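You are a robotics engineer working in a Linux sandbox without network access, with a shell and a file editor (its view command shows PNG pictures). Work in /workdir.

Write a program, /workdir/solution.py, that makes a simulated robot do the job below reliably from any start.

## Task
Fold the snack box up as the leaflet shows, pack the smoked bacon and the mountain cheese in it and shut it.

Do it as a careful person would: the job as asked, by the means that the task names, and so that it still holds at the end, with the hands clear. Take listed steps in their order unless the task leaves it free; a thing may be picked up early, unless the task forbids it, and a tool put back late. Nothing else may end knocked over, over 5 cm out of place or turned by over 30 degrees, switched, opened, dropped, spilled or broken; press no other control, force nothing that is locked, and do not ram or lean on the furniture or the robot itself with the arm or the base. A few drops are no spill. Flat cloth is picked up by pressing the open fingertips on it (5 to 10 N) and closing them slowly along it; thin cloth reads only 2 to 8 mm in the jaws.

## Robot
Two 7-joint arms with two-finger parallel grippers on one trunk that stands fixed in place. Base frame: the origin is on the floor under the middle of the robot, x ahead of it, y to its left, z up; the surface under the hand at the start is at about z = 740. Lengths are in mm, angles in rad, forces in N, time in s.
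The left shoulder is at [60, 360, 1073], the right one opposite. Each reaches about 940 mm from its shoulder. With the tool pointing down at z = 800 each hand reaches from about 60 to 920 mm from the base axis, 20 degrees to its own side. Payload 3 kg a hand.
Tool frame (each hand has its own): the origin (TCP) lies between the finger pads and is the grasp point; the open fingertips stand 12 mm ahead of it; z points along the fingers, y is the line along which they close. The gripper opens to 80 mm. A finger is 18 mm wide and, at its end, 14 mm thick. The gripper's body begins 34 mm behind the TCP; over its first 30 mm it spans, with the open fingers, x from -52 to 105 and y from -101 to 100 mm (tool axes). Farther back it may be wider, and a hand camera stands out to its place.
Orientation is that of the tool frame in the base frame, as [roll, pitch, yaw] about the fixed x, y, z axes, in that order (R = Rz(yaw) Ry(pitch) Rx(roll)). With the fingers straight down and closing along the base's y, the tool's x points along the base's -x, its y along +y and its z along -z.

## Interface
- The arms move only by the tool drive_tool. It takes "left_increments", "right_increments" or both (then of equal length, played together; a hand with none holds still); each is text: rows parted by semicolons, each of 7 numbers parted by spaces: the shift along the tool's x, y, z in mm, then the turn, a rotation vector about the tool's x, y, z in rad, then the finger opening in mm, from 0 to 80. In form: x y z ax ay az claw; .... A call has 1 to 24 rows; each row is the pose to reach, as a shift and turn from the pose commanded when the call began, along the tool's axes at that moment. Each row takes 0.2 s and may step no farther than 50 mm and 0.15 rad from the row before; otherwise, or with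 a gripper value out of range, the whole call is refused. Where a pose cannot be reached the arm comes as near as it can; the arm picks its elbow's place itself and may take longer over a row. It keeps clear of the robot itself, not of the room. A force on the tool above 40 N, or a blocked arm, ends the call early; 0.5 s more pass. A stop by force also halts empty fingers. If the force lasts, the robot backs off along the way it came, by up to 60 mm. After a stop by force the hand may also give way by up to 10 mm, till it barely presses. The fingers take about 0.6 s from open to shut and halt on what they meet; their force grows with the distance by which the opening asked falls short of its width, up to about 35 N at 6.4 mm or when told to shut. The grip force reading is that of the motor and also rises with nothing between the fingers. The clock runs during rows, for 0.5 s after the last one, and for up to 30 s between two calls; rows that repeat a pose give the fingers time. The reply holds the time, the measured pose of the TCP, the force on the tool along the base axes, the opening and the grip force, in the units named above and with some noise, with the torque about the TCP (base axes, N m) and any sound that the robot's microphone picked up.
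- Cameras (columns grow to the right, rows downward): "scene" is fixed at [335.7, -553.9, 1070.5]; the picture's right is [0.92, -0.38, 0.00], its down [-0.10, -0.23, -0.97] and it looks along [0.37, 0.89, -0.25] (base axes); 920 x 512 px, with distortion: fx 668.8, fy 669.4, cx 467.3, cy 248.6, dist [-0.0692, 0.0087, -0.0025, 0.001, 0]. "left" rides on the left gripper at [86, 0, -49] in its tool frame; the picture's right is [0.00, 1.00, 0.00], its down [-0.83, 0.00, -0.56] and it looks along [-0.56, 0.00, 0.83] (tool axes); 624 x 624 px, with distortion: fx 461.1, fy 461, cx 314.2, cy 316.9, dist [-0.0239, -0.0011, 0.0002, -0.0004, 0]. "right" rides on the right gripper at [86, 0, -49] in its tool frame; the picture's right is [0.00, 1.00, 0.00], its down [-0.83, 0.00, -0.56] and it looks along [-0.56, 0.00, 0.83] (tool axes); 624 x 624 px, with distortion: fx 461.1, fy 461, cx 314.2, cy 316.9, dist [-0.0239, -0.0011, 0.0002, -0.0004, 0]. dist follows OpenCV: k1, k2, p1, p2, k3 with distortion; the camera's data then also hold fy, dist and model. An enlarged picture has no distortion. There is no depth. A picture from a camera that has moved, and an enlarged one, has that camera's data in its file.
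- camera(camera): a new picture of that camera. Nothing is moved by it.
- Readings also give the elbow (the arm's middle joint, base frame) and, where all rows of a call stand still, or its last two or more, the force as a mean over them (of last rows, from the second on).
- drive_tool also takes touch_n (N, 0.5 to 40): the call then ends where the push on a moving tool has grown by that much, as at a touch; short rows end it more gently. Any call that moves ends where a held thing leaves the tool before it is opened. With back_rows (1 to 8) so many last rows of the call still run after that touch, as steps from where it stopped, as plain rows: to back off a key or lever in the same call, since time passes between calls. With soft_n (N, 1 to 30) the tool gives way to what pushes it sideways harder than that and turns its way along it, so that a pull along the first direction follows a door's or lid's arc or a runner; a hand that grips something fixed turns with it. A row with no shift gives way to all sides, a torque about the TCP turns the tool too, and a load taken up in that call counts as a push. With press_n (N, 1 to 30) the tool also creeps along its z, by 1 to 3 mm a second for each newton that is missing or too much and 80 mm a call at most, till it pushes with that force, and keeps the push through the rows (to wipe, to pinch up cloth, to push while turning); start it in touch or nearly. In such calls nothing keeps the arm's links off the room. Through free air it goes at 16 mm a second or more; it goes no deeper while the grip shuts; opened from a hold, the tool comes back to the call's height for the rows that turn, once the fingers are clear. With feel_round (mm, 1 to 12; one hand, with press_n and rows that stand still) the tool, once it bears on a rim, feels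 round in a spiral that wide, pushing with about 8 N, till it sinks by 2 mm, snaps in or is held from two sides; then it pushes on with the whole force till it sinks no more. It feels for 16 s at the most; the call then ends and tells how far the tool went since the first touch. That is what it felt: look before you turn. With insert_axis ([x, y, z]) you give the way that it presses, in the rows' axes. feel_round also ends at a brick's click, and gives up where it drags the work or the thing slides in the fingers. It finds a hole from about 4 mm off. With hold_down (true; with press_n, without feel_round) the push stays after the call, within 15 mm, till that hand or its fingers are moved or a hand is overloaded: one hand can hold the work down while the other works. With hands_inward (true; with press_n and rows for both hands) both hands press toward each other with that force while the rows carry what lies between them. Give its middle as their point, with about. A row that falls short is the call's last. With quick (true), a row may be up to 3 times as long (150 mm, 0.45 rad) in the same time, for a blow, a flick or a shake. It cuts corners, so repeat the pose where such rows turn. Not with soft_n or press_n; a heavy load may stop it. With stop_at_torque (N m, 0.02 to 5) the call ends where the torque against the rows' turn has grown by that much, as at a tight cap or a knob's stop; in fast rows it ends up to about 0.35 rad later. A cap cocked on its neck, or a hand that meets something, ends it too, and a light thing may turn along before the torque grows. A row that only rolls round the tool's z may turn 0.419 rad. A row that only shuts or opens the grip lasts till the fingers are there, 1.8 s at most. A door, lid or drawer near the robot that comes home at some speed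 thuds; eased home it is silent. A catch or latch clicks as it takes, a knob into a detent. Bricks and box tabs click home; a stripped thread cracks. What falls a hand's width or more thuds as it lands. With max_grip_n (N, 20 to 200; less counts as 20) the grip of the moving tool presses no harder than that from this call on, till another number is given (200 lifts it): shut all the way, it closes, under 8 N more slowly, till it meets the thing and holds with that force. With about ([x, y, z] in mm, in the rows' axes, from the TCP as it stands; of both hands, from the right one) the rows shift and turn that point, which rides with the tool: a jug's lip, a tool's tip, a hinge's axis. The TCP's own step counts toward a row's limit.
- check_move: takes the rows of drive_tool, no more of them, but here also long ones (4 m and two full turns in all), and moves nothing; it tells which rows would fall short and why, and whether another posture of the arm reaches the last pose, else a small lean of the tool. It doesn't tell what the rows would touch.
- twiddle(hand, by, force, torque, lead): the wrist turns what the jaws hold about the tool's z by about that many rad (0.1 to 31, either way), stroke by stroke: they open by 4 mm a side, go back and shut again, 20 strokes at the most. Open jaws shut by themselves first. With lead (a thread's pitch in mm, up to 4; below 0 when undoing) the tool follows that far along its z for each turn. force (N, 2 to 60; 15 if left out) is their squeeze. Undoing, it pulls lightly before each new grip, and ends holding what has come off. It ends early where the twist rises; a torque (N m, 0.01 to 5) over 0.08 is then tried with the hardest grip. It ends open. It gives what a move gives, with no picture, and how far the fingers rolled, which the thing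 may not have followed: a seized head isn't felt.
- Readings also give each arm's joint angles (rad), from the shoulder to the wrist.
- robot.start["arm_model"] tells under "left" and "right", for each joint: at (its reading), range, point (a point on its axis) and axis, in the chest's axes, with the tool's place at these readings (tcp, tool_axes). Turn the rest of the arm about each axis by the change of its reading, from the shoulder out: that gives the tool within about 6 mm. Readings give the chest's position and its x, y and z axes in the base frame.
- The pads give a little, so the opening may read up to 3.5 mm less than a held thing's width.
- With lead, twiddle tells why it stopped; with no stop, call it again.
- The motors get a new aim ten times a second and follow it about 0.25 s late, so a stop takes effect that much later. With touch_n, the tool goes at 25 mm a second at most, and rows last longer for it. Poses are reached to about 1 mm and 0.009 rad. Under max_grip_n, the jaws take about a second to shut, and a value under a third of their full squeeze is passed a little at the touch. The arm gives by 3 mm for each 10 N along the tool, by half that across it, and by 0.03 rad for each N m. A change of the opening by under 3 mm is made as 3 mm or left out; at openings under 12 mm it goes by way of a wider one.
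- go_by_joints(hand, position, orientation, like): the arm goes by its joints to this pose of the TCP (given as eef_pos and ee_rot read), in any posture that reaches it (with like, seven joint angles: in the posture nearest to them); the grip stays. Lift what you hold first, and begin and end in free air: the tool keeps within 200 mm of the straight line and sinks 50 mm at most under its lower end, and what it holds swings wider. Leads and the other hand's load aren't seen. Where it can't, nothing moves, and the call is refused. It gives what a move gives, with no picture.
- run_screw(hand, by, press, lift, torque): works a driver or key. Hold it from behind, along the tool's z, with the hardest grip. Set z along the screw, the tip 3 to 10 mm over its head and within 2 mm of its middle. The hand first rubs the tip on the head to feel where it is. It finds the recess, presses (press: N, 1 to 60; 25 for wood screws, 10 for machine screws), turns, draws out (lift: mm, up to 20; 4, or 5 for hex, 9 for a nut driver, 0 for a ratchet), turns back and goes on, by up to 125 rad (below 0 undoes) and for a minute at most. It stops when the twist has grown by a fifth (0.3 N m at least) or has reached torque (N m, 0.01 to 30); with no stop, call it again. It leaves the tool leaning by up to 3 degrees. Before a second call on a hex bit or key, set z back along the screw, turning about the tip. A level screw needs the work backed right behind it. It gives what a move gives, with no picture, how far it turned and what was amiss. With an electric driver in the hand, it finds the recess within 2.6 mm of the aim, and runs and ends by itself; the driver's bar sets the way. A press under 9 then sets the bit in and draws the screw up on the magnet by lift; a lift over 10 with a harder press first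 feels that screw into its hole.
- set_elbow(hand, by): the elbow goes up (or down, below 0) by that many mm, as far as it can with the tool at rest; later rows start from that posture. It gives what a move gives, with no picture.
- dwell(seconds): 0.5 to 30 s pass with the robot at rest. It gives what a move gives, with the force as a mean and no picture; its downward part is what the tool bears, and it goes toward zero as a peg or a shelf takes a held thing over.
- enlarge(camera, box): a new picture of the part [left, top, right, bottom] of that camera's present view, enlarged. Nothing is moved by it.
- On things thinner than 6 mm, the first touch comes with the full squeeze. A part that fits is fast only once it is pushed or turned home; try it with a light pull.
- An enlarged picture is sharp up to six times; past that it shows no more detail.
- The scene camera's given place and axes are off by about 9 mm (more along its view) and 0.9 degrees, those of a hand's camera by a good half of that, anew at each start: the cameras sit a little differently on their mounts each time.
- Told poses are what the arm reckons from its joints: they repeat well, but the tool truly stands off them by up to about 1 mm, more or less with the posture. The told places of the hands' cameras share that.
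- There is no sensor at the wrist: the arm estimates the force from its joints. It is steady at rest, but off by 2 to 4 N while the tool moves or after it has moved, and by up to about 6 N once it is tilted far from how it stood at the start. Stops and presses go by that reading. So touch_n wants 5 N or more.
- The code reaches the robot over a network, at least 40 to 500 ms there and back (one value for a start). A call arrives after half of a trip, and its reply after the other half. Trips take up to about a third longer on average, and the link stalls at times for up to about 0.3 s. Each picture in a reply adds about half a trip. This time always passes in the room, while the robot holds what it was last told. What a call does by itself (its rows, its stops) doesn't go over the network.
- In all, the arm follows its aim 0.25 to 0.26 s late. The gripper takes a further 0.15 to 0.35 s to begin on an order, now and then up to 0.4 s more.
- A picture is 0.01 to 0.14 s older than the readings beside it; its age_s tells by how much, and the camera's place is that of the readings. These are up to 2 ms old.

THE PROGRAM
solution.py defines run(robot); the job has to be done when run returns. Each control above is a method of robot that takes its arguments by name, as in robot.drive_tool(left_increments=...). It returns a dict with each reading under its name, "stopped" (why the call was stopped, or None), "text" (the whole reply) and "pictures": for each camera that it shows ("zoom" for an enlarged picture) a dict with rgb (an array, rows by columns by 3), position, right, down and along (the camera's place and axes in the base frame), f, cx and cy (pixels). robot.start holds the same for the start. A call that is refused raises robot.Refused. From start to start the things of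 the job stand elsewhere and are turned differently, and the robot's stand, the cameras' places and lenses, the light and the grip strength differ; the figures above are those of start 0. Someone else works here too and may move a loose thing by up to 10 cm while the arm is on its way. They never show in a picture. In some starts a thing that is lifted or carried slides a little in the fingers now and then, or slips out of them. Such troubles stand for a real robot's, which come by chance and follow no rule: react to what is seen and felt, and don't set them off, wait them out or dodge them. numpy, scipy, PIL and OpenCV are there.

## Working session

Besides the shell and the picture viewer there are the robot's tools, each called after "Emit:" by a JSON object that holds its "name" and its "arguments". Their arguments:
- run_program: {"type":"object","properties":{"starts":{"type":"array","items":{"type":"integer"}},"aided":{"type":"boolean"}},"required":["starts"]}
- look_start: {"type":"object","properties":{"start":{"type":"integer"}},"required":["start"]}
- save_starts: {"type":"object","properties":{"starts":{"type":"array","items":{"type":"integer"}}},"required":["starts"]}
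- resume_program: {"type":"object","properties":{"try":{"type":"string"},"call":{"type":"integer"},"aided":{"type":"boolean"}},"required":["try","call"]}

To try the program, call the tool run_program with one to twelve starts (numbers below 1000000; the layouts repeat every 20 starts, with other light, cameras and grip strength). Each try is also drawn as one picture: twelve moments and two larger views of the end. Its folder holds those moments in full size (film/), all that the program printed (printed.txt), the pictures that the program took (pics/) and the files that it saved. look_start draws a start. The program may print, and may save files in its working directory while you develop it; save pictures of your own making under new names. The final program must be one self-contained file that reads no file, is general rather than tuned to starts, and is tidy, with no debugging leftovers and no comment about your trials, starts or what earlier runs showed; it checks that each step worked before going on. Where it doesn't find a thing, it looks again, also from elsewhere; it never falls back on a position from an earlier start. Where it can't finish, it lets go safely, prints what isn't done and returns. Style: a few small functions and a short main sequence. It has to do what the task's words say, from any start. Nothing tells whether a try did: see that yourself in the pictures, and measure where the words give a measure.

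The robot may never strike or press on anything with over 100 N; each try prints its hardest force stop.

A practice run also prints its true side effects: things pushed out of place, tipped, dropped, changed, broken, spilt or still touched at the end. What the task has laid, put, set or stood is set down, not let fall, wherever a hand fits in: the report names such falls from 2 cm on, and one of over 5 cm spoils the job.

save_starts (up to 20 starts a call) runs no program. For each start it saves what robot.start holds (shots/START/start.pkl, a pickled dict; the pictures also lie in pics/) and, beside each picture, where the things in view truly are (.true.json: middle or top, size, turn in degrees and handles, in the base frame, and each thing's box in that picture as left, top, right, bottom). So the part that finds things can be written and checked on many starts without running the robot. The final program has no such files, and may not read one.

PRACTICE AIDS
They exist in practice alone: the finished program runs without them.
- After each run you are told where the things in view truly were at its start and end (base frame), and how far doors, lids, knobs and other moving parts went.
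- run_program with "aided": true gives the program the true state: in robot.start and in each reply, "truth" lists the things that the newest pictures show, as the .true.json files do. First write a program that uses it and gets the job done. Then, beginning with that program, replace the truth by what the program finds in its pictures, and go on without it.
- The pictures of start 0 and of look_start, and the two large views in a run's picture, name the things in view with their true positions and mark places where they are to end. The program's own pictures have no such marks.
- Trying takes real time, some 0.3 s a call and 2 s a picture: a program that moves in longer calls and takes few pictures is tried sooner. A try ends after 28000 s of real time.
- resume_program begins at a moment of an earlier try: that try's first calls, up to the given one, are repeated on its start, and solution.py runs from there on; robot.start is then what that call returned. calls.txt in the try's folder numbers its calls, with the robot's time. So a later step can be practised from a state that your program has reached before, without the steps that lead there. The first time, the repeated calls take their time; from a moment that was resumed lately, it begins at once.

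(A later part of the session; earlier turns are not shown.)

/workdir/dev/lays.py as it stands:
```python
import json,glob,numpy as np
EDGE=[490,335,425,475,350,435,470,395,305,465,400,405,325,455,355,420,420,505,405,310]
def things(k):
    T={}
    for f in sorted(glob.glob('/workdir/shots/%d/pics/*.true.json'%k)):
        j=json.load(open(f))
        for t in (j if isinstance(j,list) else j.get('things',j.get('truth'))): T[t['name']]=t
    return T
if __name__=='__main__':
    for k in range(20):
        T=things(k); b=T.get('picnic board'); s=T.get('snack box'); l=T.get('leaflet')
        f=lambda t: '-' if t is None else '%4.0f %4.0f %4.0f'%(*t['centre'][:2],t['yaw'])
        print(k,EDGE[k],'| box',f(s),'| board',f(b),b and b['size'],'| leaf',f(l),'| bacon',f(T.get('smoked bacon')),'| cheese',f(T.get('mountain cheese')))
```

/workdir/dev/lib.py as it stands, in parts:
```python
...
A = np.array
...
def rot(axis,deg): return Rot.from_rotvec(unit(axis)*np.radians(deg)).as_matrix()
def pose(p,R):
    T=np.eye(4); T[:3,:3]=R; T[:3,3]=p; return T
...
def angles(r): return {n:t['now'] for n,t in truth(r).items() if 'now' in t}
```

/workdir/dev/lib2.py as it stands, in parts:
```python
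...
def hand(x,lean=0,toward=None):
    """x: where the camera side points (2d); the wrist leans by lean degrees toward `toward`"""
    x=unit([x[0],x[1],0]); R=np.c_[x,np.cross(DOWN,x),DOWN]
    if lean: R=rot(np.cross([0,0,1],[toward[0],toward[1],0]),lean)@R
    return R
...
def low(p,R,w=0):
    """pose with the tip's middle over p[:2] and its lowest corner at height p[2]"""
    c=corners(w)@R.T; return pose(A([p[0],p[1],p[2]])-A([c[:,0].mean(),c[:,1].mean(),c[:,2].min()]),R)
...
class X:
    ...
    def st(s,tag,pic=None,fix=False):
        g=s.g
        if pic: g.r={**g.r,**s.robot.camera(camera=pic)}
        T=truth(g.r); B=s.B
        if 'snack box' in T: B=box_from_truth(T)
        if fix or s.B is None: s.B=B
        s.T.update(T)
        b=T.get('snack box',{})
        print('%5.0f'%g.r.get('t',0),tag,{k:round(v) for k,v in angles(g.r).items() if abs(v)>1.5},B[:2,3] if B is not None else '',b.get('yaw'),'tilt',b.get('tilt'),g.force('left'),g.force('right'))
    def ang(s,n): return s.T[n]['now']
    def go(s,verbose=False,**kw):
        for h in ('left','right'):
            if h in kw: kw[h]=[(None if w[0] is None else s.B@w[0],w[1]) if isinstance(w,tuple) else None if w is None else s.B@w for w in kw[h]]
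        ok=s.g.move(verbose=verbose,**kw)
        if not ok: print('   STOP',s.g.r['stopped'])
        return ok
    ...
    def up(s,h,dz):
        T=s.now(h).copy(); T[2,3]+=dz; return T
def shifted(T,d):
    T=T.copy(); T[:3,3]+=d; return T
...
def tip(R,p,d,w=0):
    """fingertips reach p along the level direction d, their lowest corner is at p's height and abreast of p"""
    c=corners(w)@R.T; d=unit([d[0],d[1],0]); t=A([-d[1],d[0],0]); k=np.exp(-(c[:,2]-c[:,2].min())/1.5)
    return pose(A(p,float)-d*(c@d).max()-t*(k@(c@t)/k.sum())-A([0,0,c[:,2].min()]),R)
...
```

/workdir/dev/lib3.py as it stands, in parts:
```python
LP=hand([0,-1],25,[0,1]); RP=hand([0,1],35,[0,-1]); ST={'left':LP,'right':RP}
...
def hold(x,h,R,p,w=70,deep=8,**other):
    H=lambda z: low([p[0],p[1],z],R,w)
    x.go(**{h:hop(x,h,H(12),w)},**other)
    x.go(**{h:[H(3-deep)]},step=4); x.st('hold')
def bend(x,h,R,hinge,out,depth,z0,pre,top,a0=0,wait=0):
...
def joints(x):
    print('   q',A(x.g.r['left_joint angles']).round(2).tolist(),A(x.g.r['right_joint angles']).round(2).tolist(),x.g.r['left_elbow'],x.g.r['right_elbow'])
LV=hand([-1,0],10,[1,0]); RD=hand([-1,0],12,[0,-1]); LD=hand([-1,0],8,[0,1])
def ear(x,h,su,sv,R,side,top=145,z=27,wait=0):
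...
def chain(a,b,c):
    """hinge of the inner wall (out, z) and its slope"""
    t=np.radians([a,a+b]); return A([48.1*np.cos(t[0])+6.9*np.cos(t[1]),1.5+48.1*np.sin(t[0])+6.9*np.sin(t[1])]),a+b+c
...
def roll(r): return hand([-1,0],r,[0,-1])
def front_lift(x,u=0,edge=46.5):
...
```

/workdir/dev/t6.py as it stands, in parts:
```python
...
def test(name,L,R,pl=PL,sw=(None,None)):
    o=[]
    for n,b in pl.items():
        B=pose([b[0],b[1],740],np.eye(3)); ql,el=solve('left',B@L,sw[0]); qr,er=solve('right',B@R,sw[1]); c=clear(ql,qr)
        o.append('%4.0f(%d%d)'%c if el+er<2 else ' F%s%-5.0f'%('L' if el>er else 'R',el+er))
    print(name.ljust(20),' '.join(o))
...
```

Emit:
{"name": "resume_program", "arguments": {"try": "030_start6", "call": 53, "aided": true}}

```text
start 6: the program ran to its end; ended at 165 s after 8 calls; force stops 0; side effects: snack box is still touched; snack box inner is still touched; snack box back is still touched; picture: runs/031_start6/film.png
truly, at the start (base frame, mm): snack box middle [680.0, 127.0, 741.0], turned 0.0 degrees; smoked bacon middle [702.0, -226.0, 757.0], turned -87.0 degrees; snack box inside top [680.0, 129.0, 743.0], turned 0.0 degrees; mountain cheese middle [610.0, -231.0, 757.0], turned -87.0 degrees; snack box left back ear middle [564.0, 247.0, 741.0], turned to 0.0 degrees (shut 90.0, open 0.0); snack box left side middle [565.0, 127.0, 741.0], turned to 0.0 degrees (shut 90.0, open 0.0); snack box back wall middle [680.0, 248.0, 741.0], turned to -0.0 degrees (shut 90.0, open 0.0); snack box left lid wing middle [573.0, 366.0, 741.0], turned to 0.0 degrees (shut 90.0, open 0.0); picnic board middle [656.0, -228.0, 744.0], turned -87.0 degrees; snack box lid middle [679.0, 364.0, 741.0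], turned to 0.0 degrees (shut 90.0, open 0.0); snack box left front ear middle [566.0, 4.0, 741.0], turned to -0.0 degrees (shut 90.0, open 0.0); snack box inner wall middle [682.0, -48.0, 741.0], turned to 0.0 degrees (shut 90.0, open 0.0); snack box right back ear middle [795.0, 248.0, 741.0], turned to 0.0 degrees (shut 90.0, open 0.0); snack box front wall middle [681.0, 7.0, 741.0], turned to -0.0 degrees (shut 90.0, open 0.0); snack box wall top middle [681.0, -21.0, 741.0], turned to -0.0 degrees (shut 90.0, open 0.0); snack box right side middle [796.0, 128.0, 741.0], turned to 0.0 degrees (shut 90.0, open 0.0)
truly, at the end (base frame, mm): snack box middle [585.0, 119.0, 741.0], turned 3.0 degrees; smoked bacon middle [702.0, -226.0, 757.0], turned -87.0 degrees; mountain cheese middle [610.0, -231.0, 757.0], turned -87.0 degrees; snack box inner wall middle [590.0, 43.0, 803.0], turned to 10.4 degrees (shut 90.0, open 0.0); snack box wall top middle [591.0, 19.0, 791.0], turned to 63.0 degrees (shut 90.0, open 0.0); snack box front wall middle [591.0, 19.0, 765.0], turned to 82.1 degrees (shut 90.0, open 0.0); snack box back wall middle [578.0, 239.0, 741.0], turned to 0.0 degrees (shut 90.0, open 0.0); snack box right back ear middle [652.0, 217.0, 772.0], turned to 88.2 degrees (shut 90.0, open 0.0); snack box left back ear middle [508.0, 211.0, 772.0], turned to 83.0 degrees (shut 90.0, open 0.0); snack box left front ear middle [520.0, 27.0, 772.0], turned to 101.5 degrees (shut 90.0, open 0.0); snack box right side middle [683.0, 125.0, 765.0], turned to 74.0 degrees (shut 90.0, open 0.0); snack box left side middle [488.0, 113.0, 765.0], turned to 74.6 degrees (shut 90.0, open 0.0); snack box lid middle [571.0, 355.0, 741.0], turned to 0.0 degrees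 (shut 90.0, open 0.0); snack box right lid wing middle [676.0, 364.0, 742.0], turned to 0.1 degrees (shut 90.0, open 0.0); snack box left lid wing middle [465.0, 351.0, 742.0], turned to 0.0 degrees (shut 90.0, open 0.0); snack box lid flap middle [564.0, 465.0, 742.0], turned to 0.0 degrees (shut 90.0, open 0.0)
truly, parts that move: snack box left back ear turns from 90 (shut) to 0 (open) degrees: 0 at the start, 0 to 83 on the way, 83 at the end; snack box left side turns from 90 (shut) to 0 (open) degrees: 0 at the start, 0 to 74.6 on the way, 74.6 at the end; snack box back wall turns from 90 (shut) to 0 (open) degrees: -0 at the start, -0 to -0 on the way, 0 at the end; snack box left lid wing turns from 90 (shut) to 0 (open) degrees: 0 at the start, 0 to 0 on the way, 0 at the end; snack box lid turns from 90 (shut) to 0 (open) degrees: 0 at the start, 0 to 0 on the way, 0 at the end; snack box left front ear turns from 90 (shut) to 0 (open) degrees: -0 at the start, -0 to 101.5 on the way, 101.5 at the end; snack box inner wall turns from 90 (shut) to 0 (open) degrees: 0 at the start, -0.4 to 14 on the way, 10.4 at the end; snack box right back ear turns from 90 (shut) to 0 (open) degrees: 0 at the start, 0 to 88.2 on the way, 88.2 at the end
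  144 start {'right back ear': 88, 'left back ear': 83, 'right side': 73, 'left side': 74, 'left front ear': 78, 'right front ear': 82} [584.  117.7] 3.0 tilt 0 [-6.3  1.  18.8] [-0.3  0.8  2.4]
  148 pushed {'right back ear': 88, 'left back ear': 83, 'right side': 73, 'left side': 74, 'left front ear': 78, 'right front ear': 82} [584.2 117.7] 3.0 tilt 0 [-4.2  0.2 18.1] [ -2.3 -13.6   7.3]
  152 first {'inner wall': 14, 'wall top': 24, 'right back ear': 88, 'left back ear': 83, 'front wall': 17, 'right side': 73, 'left side': 74, 'left front ear': 78, 'right front ear': 82} [584.6 118.4] 3.0 tilt 0 [-4.1  2.  18.5] [ 1.1 -4.6  3.4]
  155 again {'wall top': 6, 'right back ear': 88, 'left back ear': 83, 'right side': 73, 'left side': 74, 'left front ear': 78, 'right front ear': 82} [584.6 118.4] 3.0 tilt 0 [-3.4  1.3 18.4] [0.2 0.6 1.2]
  159 a 30 {'inner wall': 13, 'wall top': 41, 'right back ear': 88, 'left back ear': 83, 'front wall': 19, 'left front ear': 78, 'right front ear': 82, 'right side': 73, 'left side': 74} [585.  118.7] 3.0 tilt 0 [-2.7  2.9 18.7] [ 3.6 -1.6  1.5]
  162 a 60 {'inner wall': 11, 'wall top': 57, 'front wall': 49, 'right back ear': 88, 'left back ear': 83, 'left front ear': 78, 'right front ear': 82, 'right side': 73, 'left side': 74} [585.2 118.7] 3.0 tilt 0 [-2.2  2.  18.2] [-0.4 -1.8  2.8]
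  164 a 92 {'inner wall': 10, 'wall top': 63, 'front wall': 82, 'right back ear': 88, 'left back ear': 83, 'left front ear': 101, 'right front ear': 102, 'right side': 74, 'left side': 75} [585.2 118.7] 3.0 tilt 0 [-1.2  1.8 17.2] [-1.7 -2.6  9.8]
  164 pic {'inner wall': 10, 'wall top': 63, 'front wall': 82, 'right back ear': 88, 'left back ear': 83, 'left front ear': 102, 'right front ear': 102, 'right side': 74, 'left side': 75} [585.2 118.7] 3.0 tilt 0 [-1.2  1.8 17.2] [-1.7 -2.6  9.8]
   q [0.29, 0.61, 0.04, 2.1, 0.04, 0.52, 0.35] [0.06, 0.76, 0.57, 1.92, 0.07, 0.36, 0.34] [298.1, 286.0, 1284.1] [324.1, -300.1, 1255.0]
```

```bash
cd /workdir; cat >> dev/lib3.py <<'EOF'
def straddle(s,ro,slack,u=0,r=33,pre=3):
    """rear finger on the inner wall (slope s), front finger slack mm outside the front wall"""
    h,_=chain(90,min(90,max(60,s-100)),0); t=np.radians(s); R=roll(ro)
    e=A([0,-np.cos(t),np.sin(t)]); n=A([0,-np.sin(t),-np.cos(t)]); y=R[:,1]*np.sign(R[1,1])
    p=A([u,-96.5-h[0],h[1]])+e*r+n*(1.5-pre)
    mid=p+n*7*abs(y@n); inner=mid-7*y
    w=(inner[1]+98+slack)/y[1]
    return pose(inner-y*w/2-R[:,2]*12,R),w
EOF
cat > dev/t7.py <<'EOF'
from t6 import *
L=low([0,62,0],hand([-1,0],6,[1,0]),80)
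for s,ro,sl in ((155,25,-25),(155,15,15),(180,15,15),(180,20,15),(190,20,0),(225,8,0),(250,0,0),(270,0,0)):
    T,w=straddle(s,ro,sl); print(T[:3,3],w); test('%d %d'%(s,ro),L,T)
EOF
cd dev; python t7.py
```

```text
[  0.  -74.7  72. ] 7.3633982154085835
155 25                  6(77)    6(77)    6(77)    6(77)    6(77)    6(77)    6(77)    6(77)
[  0.  -93.2  70.4] 47.35609027625299
155 15                 -1(77)   -1(77)   -1(77)   -1(77)   -1(77)   -1(77)   -1(77)   -1(77)
[  0.  -91.3  54.3] 51.281052192238455
180 15                -15(77)  -15(77)  -15(77)  -15(77)  -15(77)  -15(77)  -15(77)  -15(77)
[  0.  -92.2  51.5] 52.90807233188868
180 20                 -9(77)   -9(77)   -9(77)   -9(77)   -9(77)   -9(77)   -9(77)   -9(77)
[  0.  -84.8  48.4] 36.89302554088466
190 20                -16(77)  -16(77)  -16(77)  -16(77)  -16(77)  -16(77)  -16(77)  -16(77)
[  0.  -85.8  38.1] 27.967206147862306
225 8                 -41(77)  -41(77)  -41(77)  -41(77)  -41(77)  -41(77)  -41(77)  -41(77)
[  0.  -89.3  32.3] 17.458281349484622
250 0                 -49(77)  -49(77)  -49(77)  -49(77)  -49(77)  -49(77)  -49(77)  -49(77)
[  0.  -94.6  28.6] 6.8999999999999915
270 0                 -45(77)  -45(77)  -45(77)  -45(77)  -45(77)  -45(77)  -45(77)  -45(77)
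```

```bash
cd /workdir; cat > dev/e7.py <<'EOF'
def run(robot):
    x=X(robot); x.g.cmd['right'][2,3]-=2
    x.go(left=[x.up('left',15)],step=4); x.st('let go')
    x.go(left=[x.up('left',60),shifted(x.up('left',80),[0,130,0])]); x.st('away')
    for s,ro,sl in ((160,15,25),(180,15,25),(185,15,0),(200,12,0),(215,9,0),(230,6,0),(245,0,0),(260,0,0)):
        x.go(right=[straddle(s,ro,sl),None],step=5); x.st('s %d'%s); print(x.g.r['right_grip_width'],x.g.r['right_grip_force'])
    T,w=straddle(270,0,0)
    x.go(right=[(shifted(T,[0,1.5,0]),0),None,None,None]); x.st('shut'); print(x.g.r['right_grip_width'],x.g.r['right_grip_force'])
    x.go(right=[x.up('right',-4)],step=2); x.st('down')
    x.go(right=[(None,30),None,None,x.up('right',80)],step=10); x.st('off','right')
EOF
cat dev/lib.py dev/lib2.py dev/lib3.py dev/e7.py > solution.py
```

```text
(no output)
```

Emit:
{"name": "resume_program", "arguments": {"try": "031_start6", "call": 60, "aided": true}}

```text
start 6: the program ran to its end; ended at 192 s after 14 calls; force stops 6, the hardest at 55 N; side effects: snack box is still touched; picture: runs/032_start6/film.png
truly, at the start (base frame, mm): snack box middle [680.0, 127.0, 741.0], turned 0.0 degrees; smoked bacon middle [702.0, -226.0, 757.0], turned -87.0 degrees; snack box inside top [680.0, 129.0, 743.0], turned 0.0 degrees; mountain cheese middle [610.0, -231.0, 757.0], turned -87.0 degrees; snack box left back ear middle [564.0, 247.0, 741.0], turned to 0.0 degrees (shut 90.0, open 0.0); snack box left side middle [565.0, 127.0, 741.0], turned to 0.0 degrees (shut 90.0, open 0.0); snack box back wall middle [680.0, 248.0, 741.0], turned to -0.0 degrees (shut 90.0, open 0.0); snack box left lid wing middle [573.0, 366.0, 741.0],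 turned to 0.0 degrees (shut 90.0, open 0.0); picnic board middle [656.0, -228.0, 744.0], turned -87.0 degrees; snack box lid middle [679.0, 364.0, 741.0], turned to 0.0 degrees (shut 90.0, open 0.0); snack box left front ear middle [566.0, 4.0, 741.0], turned to -0.0 degrees (shut 90.0, open 0.0); snack box inner wall middle [682.0, -48.0, 741.0], turned to 0.0 degrees (shut 90.0, open 0.0); snack box right back ear middle [795.0, 248.0, 741.0], turned to 0.0 degrees (shut 90.0, open 0.0); snack box front wall middle [681.0, 7.0, 741.0], turned to -0.0 degrees (shut 90.0, open 0.0); snack box wall top middle [681.0, -21.0, 741.0], turned to -0.0 degrees (shut 90.0, open 0.0); snack box right side middle [796.0, 128.0, 741.0], turned to 0.0 degrees (shut 90.0, open 0.0)
truly, at the end (base frame, mm): snack box middle [587.0, 205.0, 741.0], turned 4.0 degrees; smoked bacon middle [702.0, -226.0, 757.0], turned -87.0 degrees; snack box inside top [586.0, 207.0, 743.0], turned 4.0 degrees; mountain cheese middle [610.0, -231.0, 757.0], turned -87.0 degrees; snack box left side middle [489.0, 198.0, 765.0], turned to 74.8 degrees (shut 90.0, open 0.0); snack box inner wall middle [596.0, 63.0, 801.0], turned to 1.5 degrees (shut 90.0, open 0.0); snack box left front ear middle [523.0, 101.0, 772.0], turned to 78.4 degrees (shut 90.0, open 0.0); snack box front wall middle [595.0, 90.0, 757.0], turned to 38.9 degrees (shut 90.0, open 0.0); snack box right side middle [684.0, 212.0, 765.0], turned to 74.2 degrees (shut 90.0, open 0.0); snack box left back ear middle [508.0, 297.0, 772.0], turned to 82.7 degrees (shut 90.0, open 0.0); snack box right front ear middle [663.0, 113.0, 773.0], turned to 81.9 degrees (shut 90.0, open 0.0); snack box back wall middle [578.0, 326.0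, 741.0], turned to -0.0 degrees (shut 90.0, open 0.0); snack box wall top middle [596.0, 70.0, 775.0], turned to 33.0 degrees (shut 90.0, open 0.0); snack box right back ear middle [652.0, 304.0, 772.0], turned to 87.9 degrees (shut 90.0, open 0.0); snack box lid middle [570.0, 441.0, 741.0], turned to 0.0 degrees (shut 90.0, open 0.0); snack box left lid wing middle [464.0, 437.0, 742.0], turned to 0.0 degrees (shut 90.0, open 0.0)
truly, parts that move: snack box left back ear turns from 90 (shut) to 0 (open) degrees: 0 at the start, 0 to 83 on the way, 82.7 at the end; snack box left side turns from 90 (shut) to 0 (open) degrees: 0 at the start, 0 to 74.8 on the way, 74.8 at the end; snack box back wall turns from 90 (shut) to 0 (open) degrees: -0 at the start, -0 to -0 on the way, -0 at the end; snack box left lid wing turns from 90 (shut) to 0 (open) degrees: 0 at the start, 0 to 0 on the way, 0 at the end; snack box lid turns from 90 (shut) to 0 (open) degrees: 0 at the start, 0 to 0 on the way, 0 at the end; snack box left front ear turns from 90 (shut) to 0 (open) degrees: -0 at the start, -0 to 101.4 on the way, 78.4 at the end; snack box inner wall turns from 90 (shut) to 0 (open) degrees: 0 at the start, -0.4 to 14 on the way, 1.5 at the end; snack box right back ear turns from 90 (shut) to 0 (open) degrees: 0 at the start, 0 to 88.2 on the way, 87.9 at the end
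dings are from after the stop) (hand on the other arm); the commanded pose is now the measured one
  178 s 215 {'wall top': 30, 'front wall': 35, 'left side': 75, 'right front ear': 82, 'left front ear': 78, 'right side': 74, 'left back ear': 83, 'right back ear': 88} [585.4 202.6] 4.0 tilt 0 [ 1.  -1.4 -1.1] [0.3 2.3 2.7]
30.1 0.0
   STOP stopped in row 7 (right hand): the force on the tool passed its limit at 45 N (the readings are from after the stop) (hand on the other arm); the commanded pose is now the measured one
  180 s 230 {'wall top': 28, 'front wall': 32, 'left side': 75, 'right front ear': 82, 'left front ear': 78, 'right side': 74, 'left back ear': 83, 'right back ear': 88} [586.7 203.6] 4.0 tilt 0 [0.6 1.9 2.9] [1.3 1.8 3. ]
27.2 0.1
   STOP stopped in row 6 (right hand): the force on the tool passed its limit at 42 N (the readings are from after the stop) (hand on the other arm); the commanded pose is now the measured one
  182 s 245 {'wall top': 27, 'left side': 75, 'front wall': 32, 'right front ear': 82, 'left front ear': 78, 'right side': 74, 'left back ear': 83, 'right back ear': 88} [585.8 204. ] 4.0 tilt 0 [ 8.5 -0.5 -1. ] [-5.6  1.7  7. ]
24.1 0.1
   STOP stopped in row 7 (right hand): the force on the tool passed its limit at 45 N (the readings are from after the stop) (hand on the other arm); the commanded pose is now the measured one
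  184 s 260 {'wall top': 33, 'left side': 75, 'front wall': 25, 'right front ear': 82, 'left front ear': 78, 'right side': 74, 'left back ear': 83, 'right back ear': 88} [586. 205.] 4.0 tilt 0 [ 0.6 -2.2  5.1] [1.1 2.7 1.8]
15.1 0.1
   STOP stopped in row 3 (right hand): the force on the tool passed its limit at 55 N (the readings are from after the stop) (hand on the other arm); the commanded pose is now the measured one
  185 shut {'wall top': 33, 'left side': 75, 'front wall': 32, 'left front ear': 78, 'right front ear': 82, 'right side': 74, 'left back ear': 83, 'right back ear': 88} [586.6 205. ] 4.0 tilt 0 [ 1.1 -1.9  4.2] [-0.1  1.9  1.1]
0.0 0.1
  187 down {'wall top': 33, 'left side': 75, 'front wall': 32, 'left front ear': 78, 'right front ear': 82, 'right side': 74, 'left back ear': 83, 'right back ear': 88} [586.6 205. ] 4.0 tilt 0 [ 3.4 -1.5  1.9] [-1.3  1.2  6.9]
  191 off {'left side': 75, 'left front ear': 78, 'front wall': 39, 'right side': 74, 'left back ear': 83, 'right front ear': 82, 'wall top': 33, 'right back ear': 88} [586.6 205. ] 4.0 tilt 0 [ 1.6 -0.8  3.3] [-0.1  0.2  0.8]
```

```bash
cd /workdir; python - <<'EOF'
s=open('dev/lib2.py').read()
s=s.replace("{k:round(v) for k,v in angles(g.r).items() if abs(v)>1.5}","' '.join('%s=%d'%(''.join(w[0] for w in k.split()),round(v)) for k,v in sorted(angles(g.r).items()) if abs(v)>1.5)")
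s=s.replace("print('   STOP',s.g.r['stopped'])","print('   STOP',s.g.r['stopped'].replace('the force on the tool passed its limit','').replace('(the readings are from after the stop)','')[:70])")
open('dev/lib2.py','w').write(s)
EOF
cut -c1-250 runs/032_start6/printed.txt | head -14
```

```text
  164 start {'inner wall': 10, 'wall top': 63, 'front wall': 82, 'right back ear': 88, 'left back ear': 83, 'left front ear': 101, 'right front ear': 102, 'right side': 74, 'left side': 75} [585.2 118.7] 3.0 tilt 0 [-1.2  1.8 17.2] [-1.7 -2.6  9.8]
  166 let go {'inner wall': 9, 'wall top': 62, 'front wall': 82, 'left back ear': 83, 'right back ear': 88, 'left front ear': 100, 'right front ear': 101, 'left side': 75, 'right side': 74} [585.8 119.6] 4.0 tilt 0 [ 3.9  1.4 -9.9] [-3.9 -2.4 12.5]
   STOP stopped in row 3 (right hand): the force on the tool passed its limit at 49 N (the readings are from after the stop) (hand on the other arm); the commanded pose is now the measured one
  168 away {'wall top': 33, 'front wall': 40, 'left side': 75, 'left front ear': 79, 'right side': 74, 'right front ear': 82, 'left back ear': 83, 'right back ear': 88} [584.6 204.9] 4.0 tilt 0 [ 0.7 -0.1 -0.3] [-1.6  2.   2.7]
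  170 s 160 {'wall top': 33, 'left side': 75, 'front wall': 40, 'left front ear': 79, 'right side': 74, 'right front ear': 82, 'left back ear': 83, 'right back ear': 88} [584.6 204.9] 4.0 tilt 0 [  4.2  -2.6 -12.5] [-1.8  4.6 15.6]
59.2 0.0
  172 s 180 {'wall top': 33, 'left side': 75, 'front wall': 40, 'left front ear': 79, 'right side': 74, 'right front ear': 82, 'left back ear': 83, 'right back ear': 88} [584.6 204.9] 4.0 tilt 0 [  5.1  -0.2 -22.6] [-3.4 -0.4 23.3]
62.1 0.1
  174 s 185 {'wall top': 30, 'front wall': 37, 'left side': 75, 'left front ear': 79, 'right front ear': 82, 'right side': 74, 'left back ear': 83, 'right back ear': 88} [584.6 204.3] 4.0 tilt 0 [  5.6   8.7 -22.8] [-3.7 -8.3 22.8]
36.0 0.0
  176 s 200 {'wall top': 30, 'front wall': 37, 'left side': 75, 'left front ear': 79, 'right front ear': 82, 'right side': 74, 'left back ear': 83, 'right back ear': 88} [584.6 204.3] 4.0 tilt 0 [  5.9  11.2 -28.6] [ -5.  -11.9  30.4]
33.2 0.1
   STOP stopped in row 3 (right hand): the force on the tool passed its limit at 40 N (the readings are from after the stop) (hand on the other arm); the commanded pose is now the measured one
  178 s 215 {'wall top': 30, 'front wall': 35, 'left side': 75, 'right front ear': 82, 'left front ear': 78, 'right side': 74, 'left back ear': 83, 'right back ear': 88} [585.4 202.6] 4.0 tilt 0 [ 1.  -1.4 -1.1] [0.3 2.3 2.7]
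```

```bash
cd /workdir
cat > dev/e7.py <<'EOF'
def run(robot):
    x=X(robot)
    hold(x,'right',RP,(-55,-25),w=80,deep=7)
    bend(x,'left',LP,(91.5,25),(1,0),47.5,-1,10,154,wait=6)
    x.go(left=[x.up('left',50)],right=[x.up('right',70),tip(RP,[-150,-65,70],[1,0])]); x.st('far',fix=True)
    hold(x,'left',LV,(-10,50),w=80,deep=8)
    bend(x,'right',rot([0,-1,0],5)@RP,(-91.5,-65),(-1,0),47.5,-6,11,158,wait=6); joints(x)
    x.go(right=[shifted(x.up('right',50),[0,-80,0])]); x.go(left=[x.up('left',70)]); x.st('near',fix=True)
    hold(x,'right',RP,(0,-150),w=80,deep=6)
    ear(x,'left',-1,1,LD,88,148,wait=5)
    ear(x,'left',1,1,LD,88,148,wait=5)
    x.go(right=[x.up('right',70)],left=[x.up('left',20)]); x.st('back ears',fix=True)
    hold(x,'left',hand([-1,0],6,[1,0]),(0,132),w=80,deep=8); x.st('fix',fix=True)
    ear(x,'right',1,-1,RD,88,148,wait=5)
    ear(x,'right',-1,-1,RD,88,148,wait=5); x.st('fix',fix=True)
    front_lift(x)
    for s,ro,sl in ((160,15,25),(180,15,25),(185,15,0),(200,12,0),(215,9,0),(230,6,0),(245,0,0),(260,0,0)):
        x.go(right=[straddle(s,ro,sl),None],step=5); x.st('s %d'%s); print(x.g.r['right_grip_width'],x.g.r['right_grip_force'])
    T,w=straddle(270,0,0)
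    x.go(right=[(shifted(T,[0,1.5,0]),0),None,None,None]); x.st('shut'); print(x.g.r['right_grip_width'],x.g.r['right_grip_force'])
    x.go(right=[x.up('right',-4)],step=2); x.st('down')
    x.go(right=[(None,30),None,None,x.up('right',60)],step=10); x.st('off','right')
EOF
cat dev/lib.py dev/lib2.py dev/lib3.py dev/e7.py > solution.py
```

```text
(no output)
```

Emit:
{"name": "resume_program", "arguments": {"try": "019_start6", "call": 6, "aided": true}}

```text
start 6: the program ran to its end; ended at 199 s after 65 calls; force stops 0; side effects: snack box is still touched; snack box lid is still touched; picture: runs/033_start6/film.png
truly, at the start (base frame, mm): snack box middle [680.0, 127.0, 741.0], turned 0.0 degrees; smoked bacon middle [702.0, -226.0, 757.0], turned -87.0 degrees; snack box inside top [680.0, 129.0, 743.0], turned 0.0 degrees; mountain cheese middle [610.0, -231.0, 757.0], turned -87.0 degrees; snack box left back ear middle [564.0, 247.0, 741.0], turned to 0.0 degrees (shut 90.0, open 0.0); snack box left side middle [565.0, 127.0, 741.0], turned to 0.0 degrees (shut 90.0, open 0.0); snack box back wall middle [680.0, 248.0, 741.0], turned to -0.0 degrees (shut 90.0, open 0.0); snack box left lid wing middle [573.0, 366.0, 741.0], turned to 0.0 degrees (shut 90.0, open 0.0); picnic board middle [656.0, -228.0, 744.0], turned -87.0 degrees; snack box lid middle [679.0, 364.0, 741.0], turned to 0.0 degrees (shut 90.0, open 0.0); snack box left front ear middle [566.0, 4.0, 741.0], turned to -0.0 degrees (shut 90.0, open 0.0); snack box inner wall middle [682.0, -48.0, 741.0], turned to 0.0 degrees (shut 90.0, open 0.0); snack box right back ear middle [795.0, 248.0, 741.0], turned to 0.0 degrees (shut 90.0, open 0.0); snack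 box front wall middle [681.0, 7.0, 741.0], turned to -0.0 degrees (shut 90.0, open 0.0); snack box wall top middle [681.0, -21.0, 741.0], turned to -0.0 degrees (shut 90.0, open 0.0); snack box right side middle [796.0, 128.0, 741.0], turned to 0.0 degrees (shut 90.0, open 0.0)
truly, at the end (base frame, mm): snack box middle [577.0, 113.0, 741.0], turned 7.0 degrees; smoked bacon middle [702.0, -226.0, 757.0], turned -87.0 degrees; snack box inside top [577.0, 115.0, 743.0], turned 7.0 degrees; mountain cheese middle [610.0, -231.0, 757.0], turned -87.0 degrees; snack box back wall middle [563.0, 233.0, 741.0], turned to -0.0 degrees (shut 90.0, open 0.0); snack box inner wall middle [591.0, -5.0, 791.0], turned to 1.5 degrees (shut 90.0, open 0.0); snack box wall top middle [593.0, -21.0, 770.0], turned to 93.9 degrees (shut 90.0, open 0.0); snack box front wall middle [591.0, -3.0, 754.0], turned to 31.7 degrees (shut 90.0, open 0.0); snack box right back ear middle [638.0, 214.0, 772.0], turned to 91.7 degrees (shut 90.0, open 0.0); snack box right front ear middle [659.0, 26.0, 773.0], turned to 84.4 degrees (shut 90.0, open 0.0); snack box lid middle [549.0, 348.0, 741.0], turned to 0.0 degrees (shut 90.0, open 0.0); snack box left back ear middle [449.0, 219.0, 749.0], turned to 0.1 degrees (shut 90.0, open 0.0); snack box left front ear middle [478.0, -22.0, 749.0], turned to 0.7 degrees (shut 90.0, open 0.0); snack box right side middle [675.0, 125.0, 765.0], turned to 72.5 degrees (shut 90.0, open 0.0); snack box right lid wing middle [654.0, 364.0, 742.0], turned to 0.1 degrees (shut 90.0, open 0.0); snack box left lid wing middle [443.0, 338.0, 742.0], turned to 0.1 degrees (shut 90.0, open 0.0)
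truly, parts that move: snack box left back ear turns from 90 (shut) to 0 (open) degrees: 0 at the start, 0 to 0.1 on the way, 0.1 at the end; snack box left side turns from 90 (shut) to 0 (open) degrees: 0 at the start, 0 to 18.2 on the way, 18.1 at the end; snack box back wall turns from 90 (shut) to 0 (open) degrees: -0 at the start, -0.7 to -0 on the way, -0 at the end; snack box left lid wing turns from 90 (shut) to 0 (open) degrees: 0 at the start, 0 to 0.1 on the way, 0.1 at the end; snack box lid turns from 90 (shut) to 0 (open) degrees: 0 at the start, 0 to 0.5 on the way, 0 at the end; snack box left front ear turns from 90 (shut) to 0 (open) degrees: -0 at the start, -0 to 0.7 on the way, 0.7 at the end; snack box inner wall turns from 90 (shut) to 0 (open) degrees: 0 at the start, -0.4 to 14 on the way, 1.5 at the end; snack box right back ear turns from 90 (shut) to 0 (open) degrees: 0 at the start, -16.4 to 156.7 on the way, 91.7 at the end
0.7 19.2] [-1.   0.4  2.4]
  141 ear rest ls=18 rbe=92 rfe=84 rs=80 [576.  112.1] 7.0 tilt 0 [-4.4  0.9 18.9] [0.6 1.4 1.3]
  147 ear 90 ls=18 rbe=92 rfe=84 [576.2 112.1] 7.0 tilt 0 [-4.3 -0.2 19.2] [ 0.8 -0.1  1. ]
  149 ear top ls=18 rbe=92 rfe=84 [576.2 112.1] 7.0 tilt 0 [-4.1  0.3 18.7] [0.3 2.  2.7]
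  155 held ls=18 rbe=92 rfe=84 [576.2 112.1] 7.0 tilt 0 [-3.7  0.4 18.7] [0.2 2.  2.6]
  158 ear rest ls=18 rbe=92 rfe=84 [576.4 112.2] 7.0 tilt 0 [-3.8  0.3 18.9] [2.4 1.3 1.7]
  158 fix ls=18 rbe=92 rfe=84 [576.4 112.2] 7.0 tilt 0 [-3.8  0.3 18.9] [2.4 1.3 1.7]
  162 pushed rbe=92 rfe=84 [576.6 112.2] 7.0 tilt 0 [-3.2  0.7 18.5] [  2.  -11.3   3.5]
  166 first fw=18 iw=14 rbe=92 rfe=84 rs=80 wt=23 [576.8 113.2] 7.0 tilt 0 [-2.5  2.7 18.1] [ 1.2 -5.6  3.3]
  169 again fw=2 rbe=92 rfe=84 wt=6 [576.7 113.2] 7.0 tilt 0 [-2.6  2.  18.3] [-0.7  2.3  0.6]
  173 a 30 fw=20 iw=14 rbe=92 rfe=84 rs=80 wt=39 [577.1 113.2] 7.0 tilt 0 [-1.8  2.4 17.7] [ 0.5 -3.2  3. ]
  176 a 60 fw=52 iw=11 rbe=92 rfe=84 rs=80 wt=52 [577.3 113.2] 7.0 tilt 0 [-2.2  3.2 17.9] [ 1.9 -0.9  4.8]
  178 a 92 fw=84 iw=10 rbe=92 rfe=95 rs=80 wt=62 [577.3 113.2] 7.0 tilt 0 [-1.8  2.5 17.9] [0.8 0.2 7.4]
  180 s 160 fw=23 iw=8 rbe=92 rfe=84 rs=82 wt=96 [577.3 113.2] 7.0 tilt 0 [-1.9  2.3 18.2] [ 1.7 -0.6  6.5]
58.8 0.3
  182 s 180 fw=10 iw=8 rbe=92 rfe=84 rs=82 wt=114 [577.3 113.2] 7.0 tilt 0 [-2.   2.5 18. ] [ 1.2 -0.6  7.7]
61.9 0.3
  184 s 185 fw=42 iw=7 ls=18 rbe=92 rfe=140 rs=76 wt=128 [577.2 113.1] 7.0 tilt 0 [-1.8  2.3 17.8] [-1.1 -5.9 10. ]
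36.2 1.9
  185 s 200 fw=40 iw=7 ls=18 rbe=92 rfe=141 rs=74 wt=142 [577.2 113.1] 7.0 tilt 0 [-1.9  2.6 18.1] [ 0.7 -4.7  8.5]
33.7 2.1
  187 s 215 fw=35 iw=6 ls=18 rbe=92 rfe=135 rs=73 wt=147 [577.2 113.1] 7.0 tilt 0 [-1.8  2.4 18. ] [ 2.7 -3.8  8.1]
30.9 1.6
  188 s 230 fw=27 iw=6 ls=18 rbe=92 rfe=127 rs=73 wt=150 [577.2 113.1] 7.0 tilt 0 [-2.   2.6 18. ] [ 3.4 -2.9  8. ]
26.2 0.9
  190 s 245 fw=23 iw=6 ls=18 rbe=92 rfe=122 rs=73 wt=151 [577.2 113.1] 7.0 tilt 0 [-2.2  2.6 18.2] [2.9 1.6 4.4]
20.2 0.1
  191 s 260 fw=19 iw=6 ls=18 rbe=92 rfe=120 rs=73 wt=155 [577.2 113.1] 7.0 tilt 0 [-2.   2.2 18.1] [0.4 1.7 4.3]
12.2 0.1
  193 shut fw=20 iw=6 ls=18 rbe=92 rfe=122 rs=73 wt=157 [577.2 113.1] 7.0 tilt 0 [-2.   2.3 18. ] [ 0.2 -0.2  4.4]
0.0 32.3
  194 down fw=18 iw=9 ls=18 rbe=92 rfe=122 rs=73 wt=158 [577.2 113.1] 7.0 tilt 0 [-1.8  2.3 17.9] [-0.6 -1.3  6.8]
  198 off fw=32 rbe=92 rfe=84 rs=72 wt=94 [577.3 113.2] 7.0 tilt 0 [-2.1  2.3 18.3] [1.8 0.4 1. ]
```

```bash
cd /workdir; cut -c1-200 runs/033_start6/printed.txt | head -42
```

```text
   17 start  [581.6 116.4] 2.0 tilt 0 [ 0.3 -0.5 -0.5] [-0.6  1.3  2. ]
   21 hold  [581.6 116.4] 2.0 tilt 0 [-0.1  0.4 -0.8] [-4.4 -0.4 18.8]
   25 pushed  [578.2 116.8] 2.0 tilt 0 [13.5  0.9 -1.2] [-6.5 -2.5 20.4]
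   27 first rs=28 [578.2 117.2] 2.0 tilt 0 [10.2  2.6 -4. ] [-7.  -2.9 21.1]
   30 again rs=13 [578.6 117.2] 2.0 tilt 0 [11.8 -0.5 -0.9] [-5.3 -1.7 19.6]
   36 lifted rs=84 [578.4 117.2] 3.0 tilt 0 [6.9 0.6 3.4] [-4.9 -1.  19.6]
   39 top rbe=-9 rfe=-9 rs=140 [578.4 117.2] 3.0 tilt 0 [ 3.8 -0.7 13.3] [-4.5 -1.1 19. ]
   46 held rbe=-16 rfe=-16 rs=142 [578.5 117.2] 2.0 tilt 0 [ 3.3 -0.8 11.7] [-4.3 -0.9 18.9]
   48 rest rbe=-4 rfe=-4 rs=84 [578.5 117.5] 2.0 tilt 0 [ 0.1 -1.9 -1.3] [-4.6 -1.3 19.3]
   50 far rbe=-4 rfe=-4 rs=84 [578.6 117.2] 2.0 tilt 0 [ 1.5 -0.1 -0.8] [1.8 1.4 2.4]
   56 hold rbe=-4 rfe=-4 rs=84 [579.2 116.8] 2.0 tilt 0 [-5.9  1.8 18.8] [1.4 1.  2.2]
   61 pushed rbe=-4 rfe=-4 rs=84 [584.4 118.4] 3.0 tilt 0 [ 2.5  0.  13.9] [-6.5 -2.6  3.7]
   66 lifted ls=18 rbe=-4 rfe=-4 rs=84 [585. 118.] 4.0 tilt 0 [ 3.6 -0.7 13.8] [0.1 0.2 2.3]
   70 top ls=18 rbe=-4 rfe=-4 rs=84 [585. 118.] 4.0 tilt 0 [ 3.2 -0.7 14.1] [-0.1 -0.1  3.3]
   77 held ls=18 rbe=-4 rfe=-4 rs=84 [584.8 118. ] 4.0 tilt 0 [ 2.6 -0.6 14.1] [ 0.  -0.2  3.3]
   79 rest ls=18 rbe=-4 rfe=-4 rs=84 [584.8 118. ] 4.0 tilt 0 [ 2.3 -0.2 14.7] [-1.   1.8  1.2]
   q [0.25, 0.62, 0.09, 2.08, 0.01, 0.6, 0.38] [0.06, 0.73, 0.78, 2.16, 1.22, -0.02, 0.86] [299.9, 289.9, 1283.0] [311.0, -288.0, 1268.9]
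   82 near ls=18 rbe=-4 rfe=-4 rs=84 [583.9 118. ] 3.0 tilt 0 [ 1.2 -1.  -1.6] [-1.7  1.5  3.4]
   86 hold ls=18 rbe=-4 rfe=-4 rs=84 [583.9 118. ] 3.0 tilt 0 [ 0.8 -1.2 -1.9] [-1.6 -0.9 17.7]
   91 ear 90 ls=18 rbe=-4 rfe=-4 rs=84 [584. 118.] 4.0 tilt 0 [ 1.1 -0.4 -1.6] [-1.8 -1.1 17.9]
   94 ear top ls=18 rbe=-4 rfe=-4 rs=84 [584. 118.] 4.0 tilt 0 [ 0.8  1.2 -1.1] [-1.8 -1.1 18.2]
  100 held ls=18 rbe=-4 rfe=-4 rs=84 [584. 118.] 4.0 tilt 0 [ 0.7  1.1 -1.2] [-1.7 -0.9 18. ]
  102 ear rest ls=18 rbe=-4 rfe=-4 rs=84 [584. 118.] 4.0 tilt 0 [ 0.9 -0.7 -2.4] [-1.1 -0.9 17.1]
  108 ear 90 ls=18 rbe=82 rfe=-4 rs=92 [576.  112.2] 7.0 tilt 0 [ 1.8  0.4 -1.6] [-2.4 -3.6 18.2]
  110 ear top ls=18 rbe=157 rfe=-4 rs=79 [575.2 112.1] 7.0 tilt 0 [-1.   0.7 -0.8] [-1.5 -2.2 17.6]
  116 held ls=18 rbe=156 rfe=-4 rs=79 [575.2 112.1] 7.0 tilt 0 [-0.9  0.3 -0.4] [-1.4 -2.3 17.6]
  118 ear rest ls=18 rbe=92 rfe=-4 rs=77 [575.2 112.1] 7.0 tilt 0 [ 1.4 -1.1 -1.5] [-0.8 -1.7 16.8]
  120 back ears ls=18 rbe=92 rfe=-4 rs=77 [574.8 112.4] 7.0 tilt 0 [ 0.1 -0.8 -1. ] [2.1 1.3 1.8]
  124 hold rbe=92 rfe=-4 rs=77 [575.3 112.2] 7.0 tilt 0 [-7.5  1.4 20.4] [ 1.1 -0.1  1.2]
  124 fix rbe=92 rfe=-4 rs=77 [575.3 112.2] 7.0 tilt 0 [-7.5  1.4 20.4] [ 1.1 -0.1  1.2]
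  130 ear 90 rbe=92 rfe=90 rs=92 [575.3 112.2] 7.0 tilt 0 [-5.6  0.5 19.7] [ 0.1 -0.7  2.8]
  133 ear top ls=18 rbe=92 rfe=145 rs=84 [575.7 112.1] 7.0 tilt 0 [-5.5  0.8 19.4] [-0.9  0.5  2.4]
  139 held ls=18 rbe=92 rfe=144 rs=83 [575.8 112.1] 7.0 tilt 0 [-4.8  0.7 19.2] [-1.   0.4  2.4]
  141 ear rest ls=18 rbe=92 rfe=84 rs=80 [576.  112.1] 7.0 tilt 0 [-4.4  0.9 18.9] [0.6 1.4 1.3]
  147 ear 90 ls=18 rbe=92 rfe=84 [576.2 112.1] 7.0 tilt 0 [-4.3 -0.2 19.2] [ 0.8 -0.1  1. ]
  149 ear top ls=18 rbe=92 rfe=84 [576.2 112.1] 7.0 tilt 0 [-4.1  0.3 18.7] [0.3 2.  2.7]
  155 held ls=18 rbe=92 rfe=84 [576.2 112.1] 7.0 tilt 0 [-3.7  0.4 18.7] [0.2 2.  2.6]
  158 ear rest ls=18 rbe=92 rfe=84 [576.4 112.2] 7.0 tilt 0 [-3.8  0.3 18.9] [2.4 1.3 1.7]
  158 fix ls=18 rbe=92 rfe=84 [576.4 112.2] 7.0 tilt 0 [-3.8  0.3 18.9] [2.4 1.3 1.7]
  162 pushed rbe=92 rfe=84 [576.6 112.2] 7.0 tilt 0 [-3.2  0.7 18.5] [  2.  -11.3   3.5]
  166 first fw=18 iw=14 rbe=92 rfe=84 rs=80 wt=23 [576.8 113.2] 7.0 tilt 0 [-2.5  2.7 18.1] [ 1.2 -5.6  3.3]
  169 again fw=2 rbe=92 rfe=84 wt=6 [576.7 113.2] 7.0 tilt 0 [-2.6  2.  18.3] [-0.7  2.3  0.6]
```

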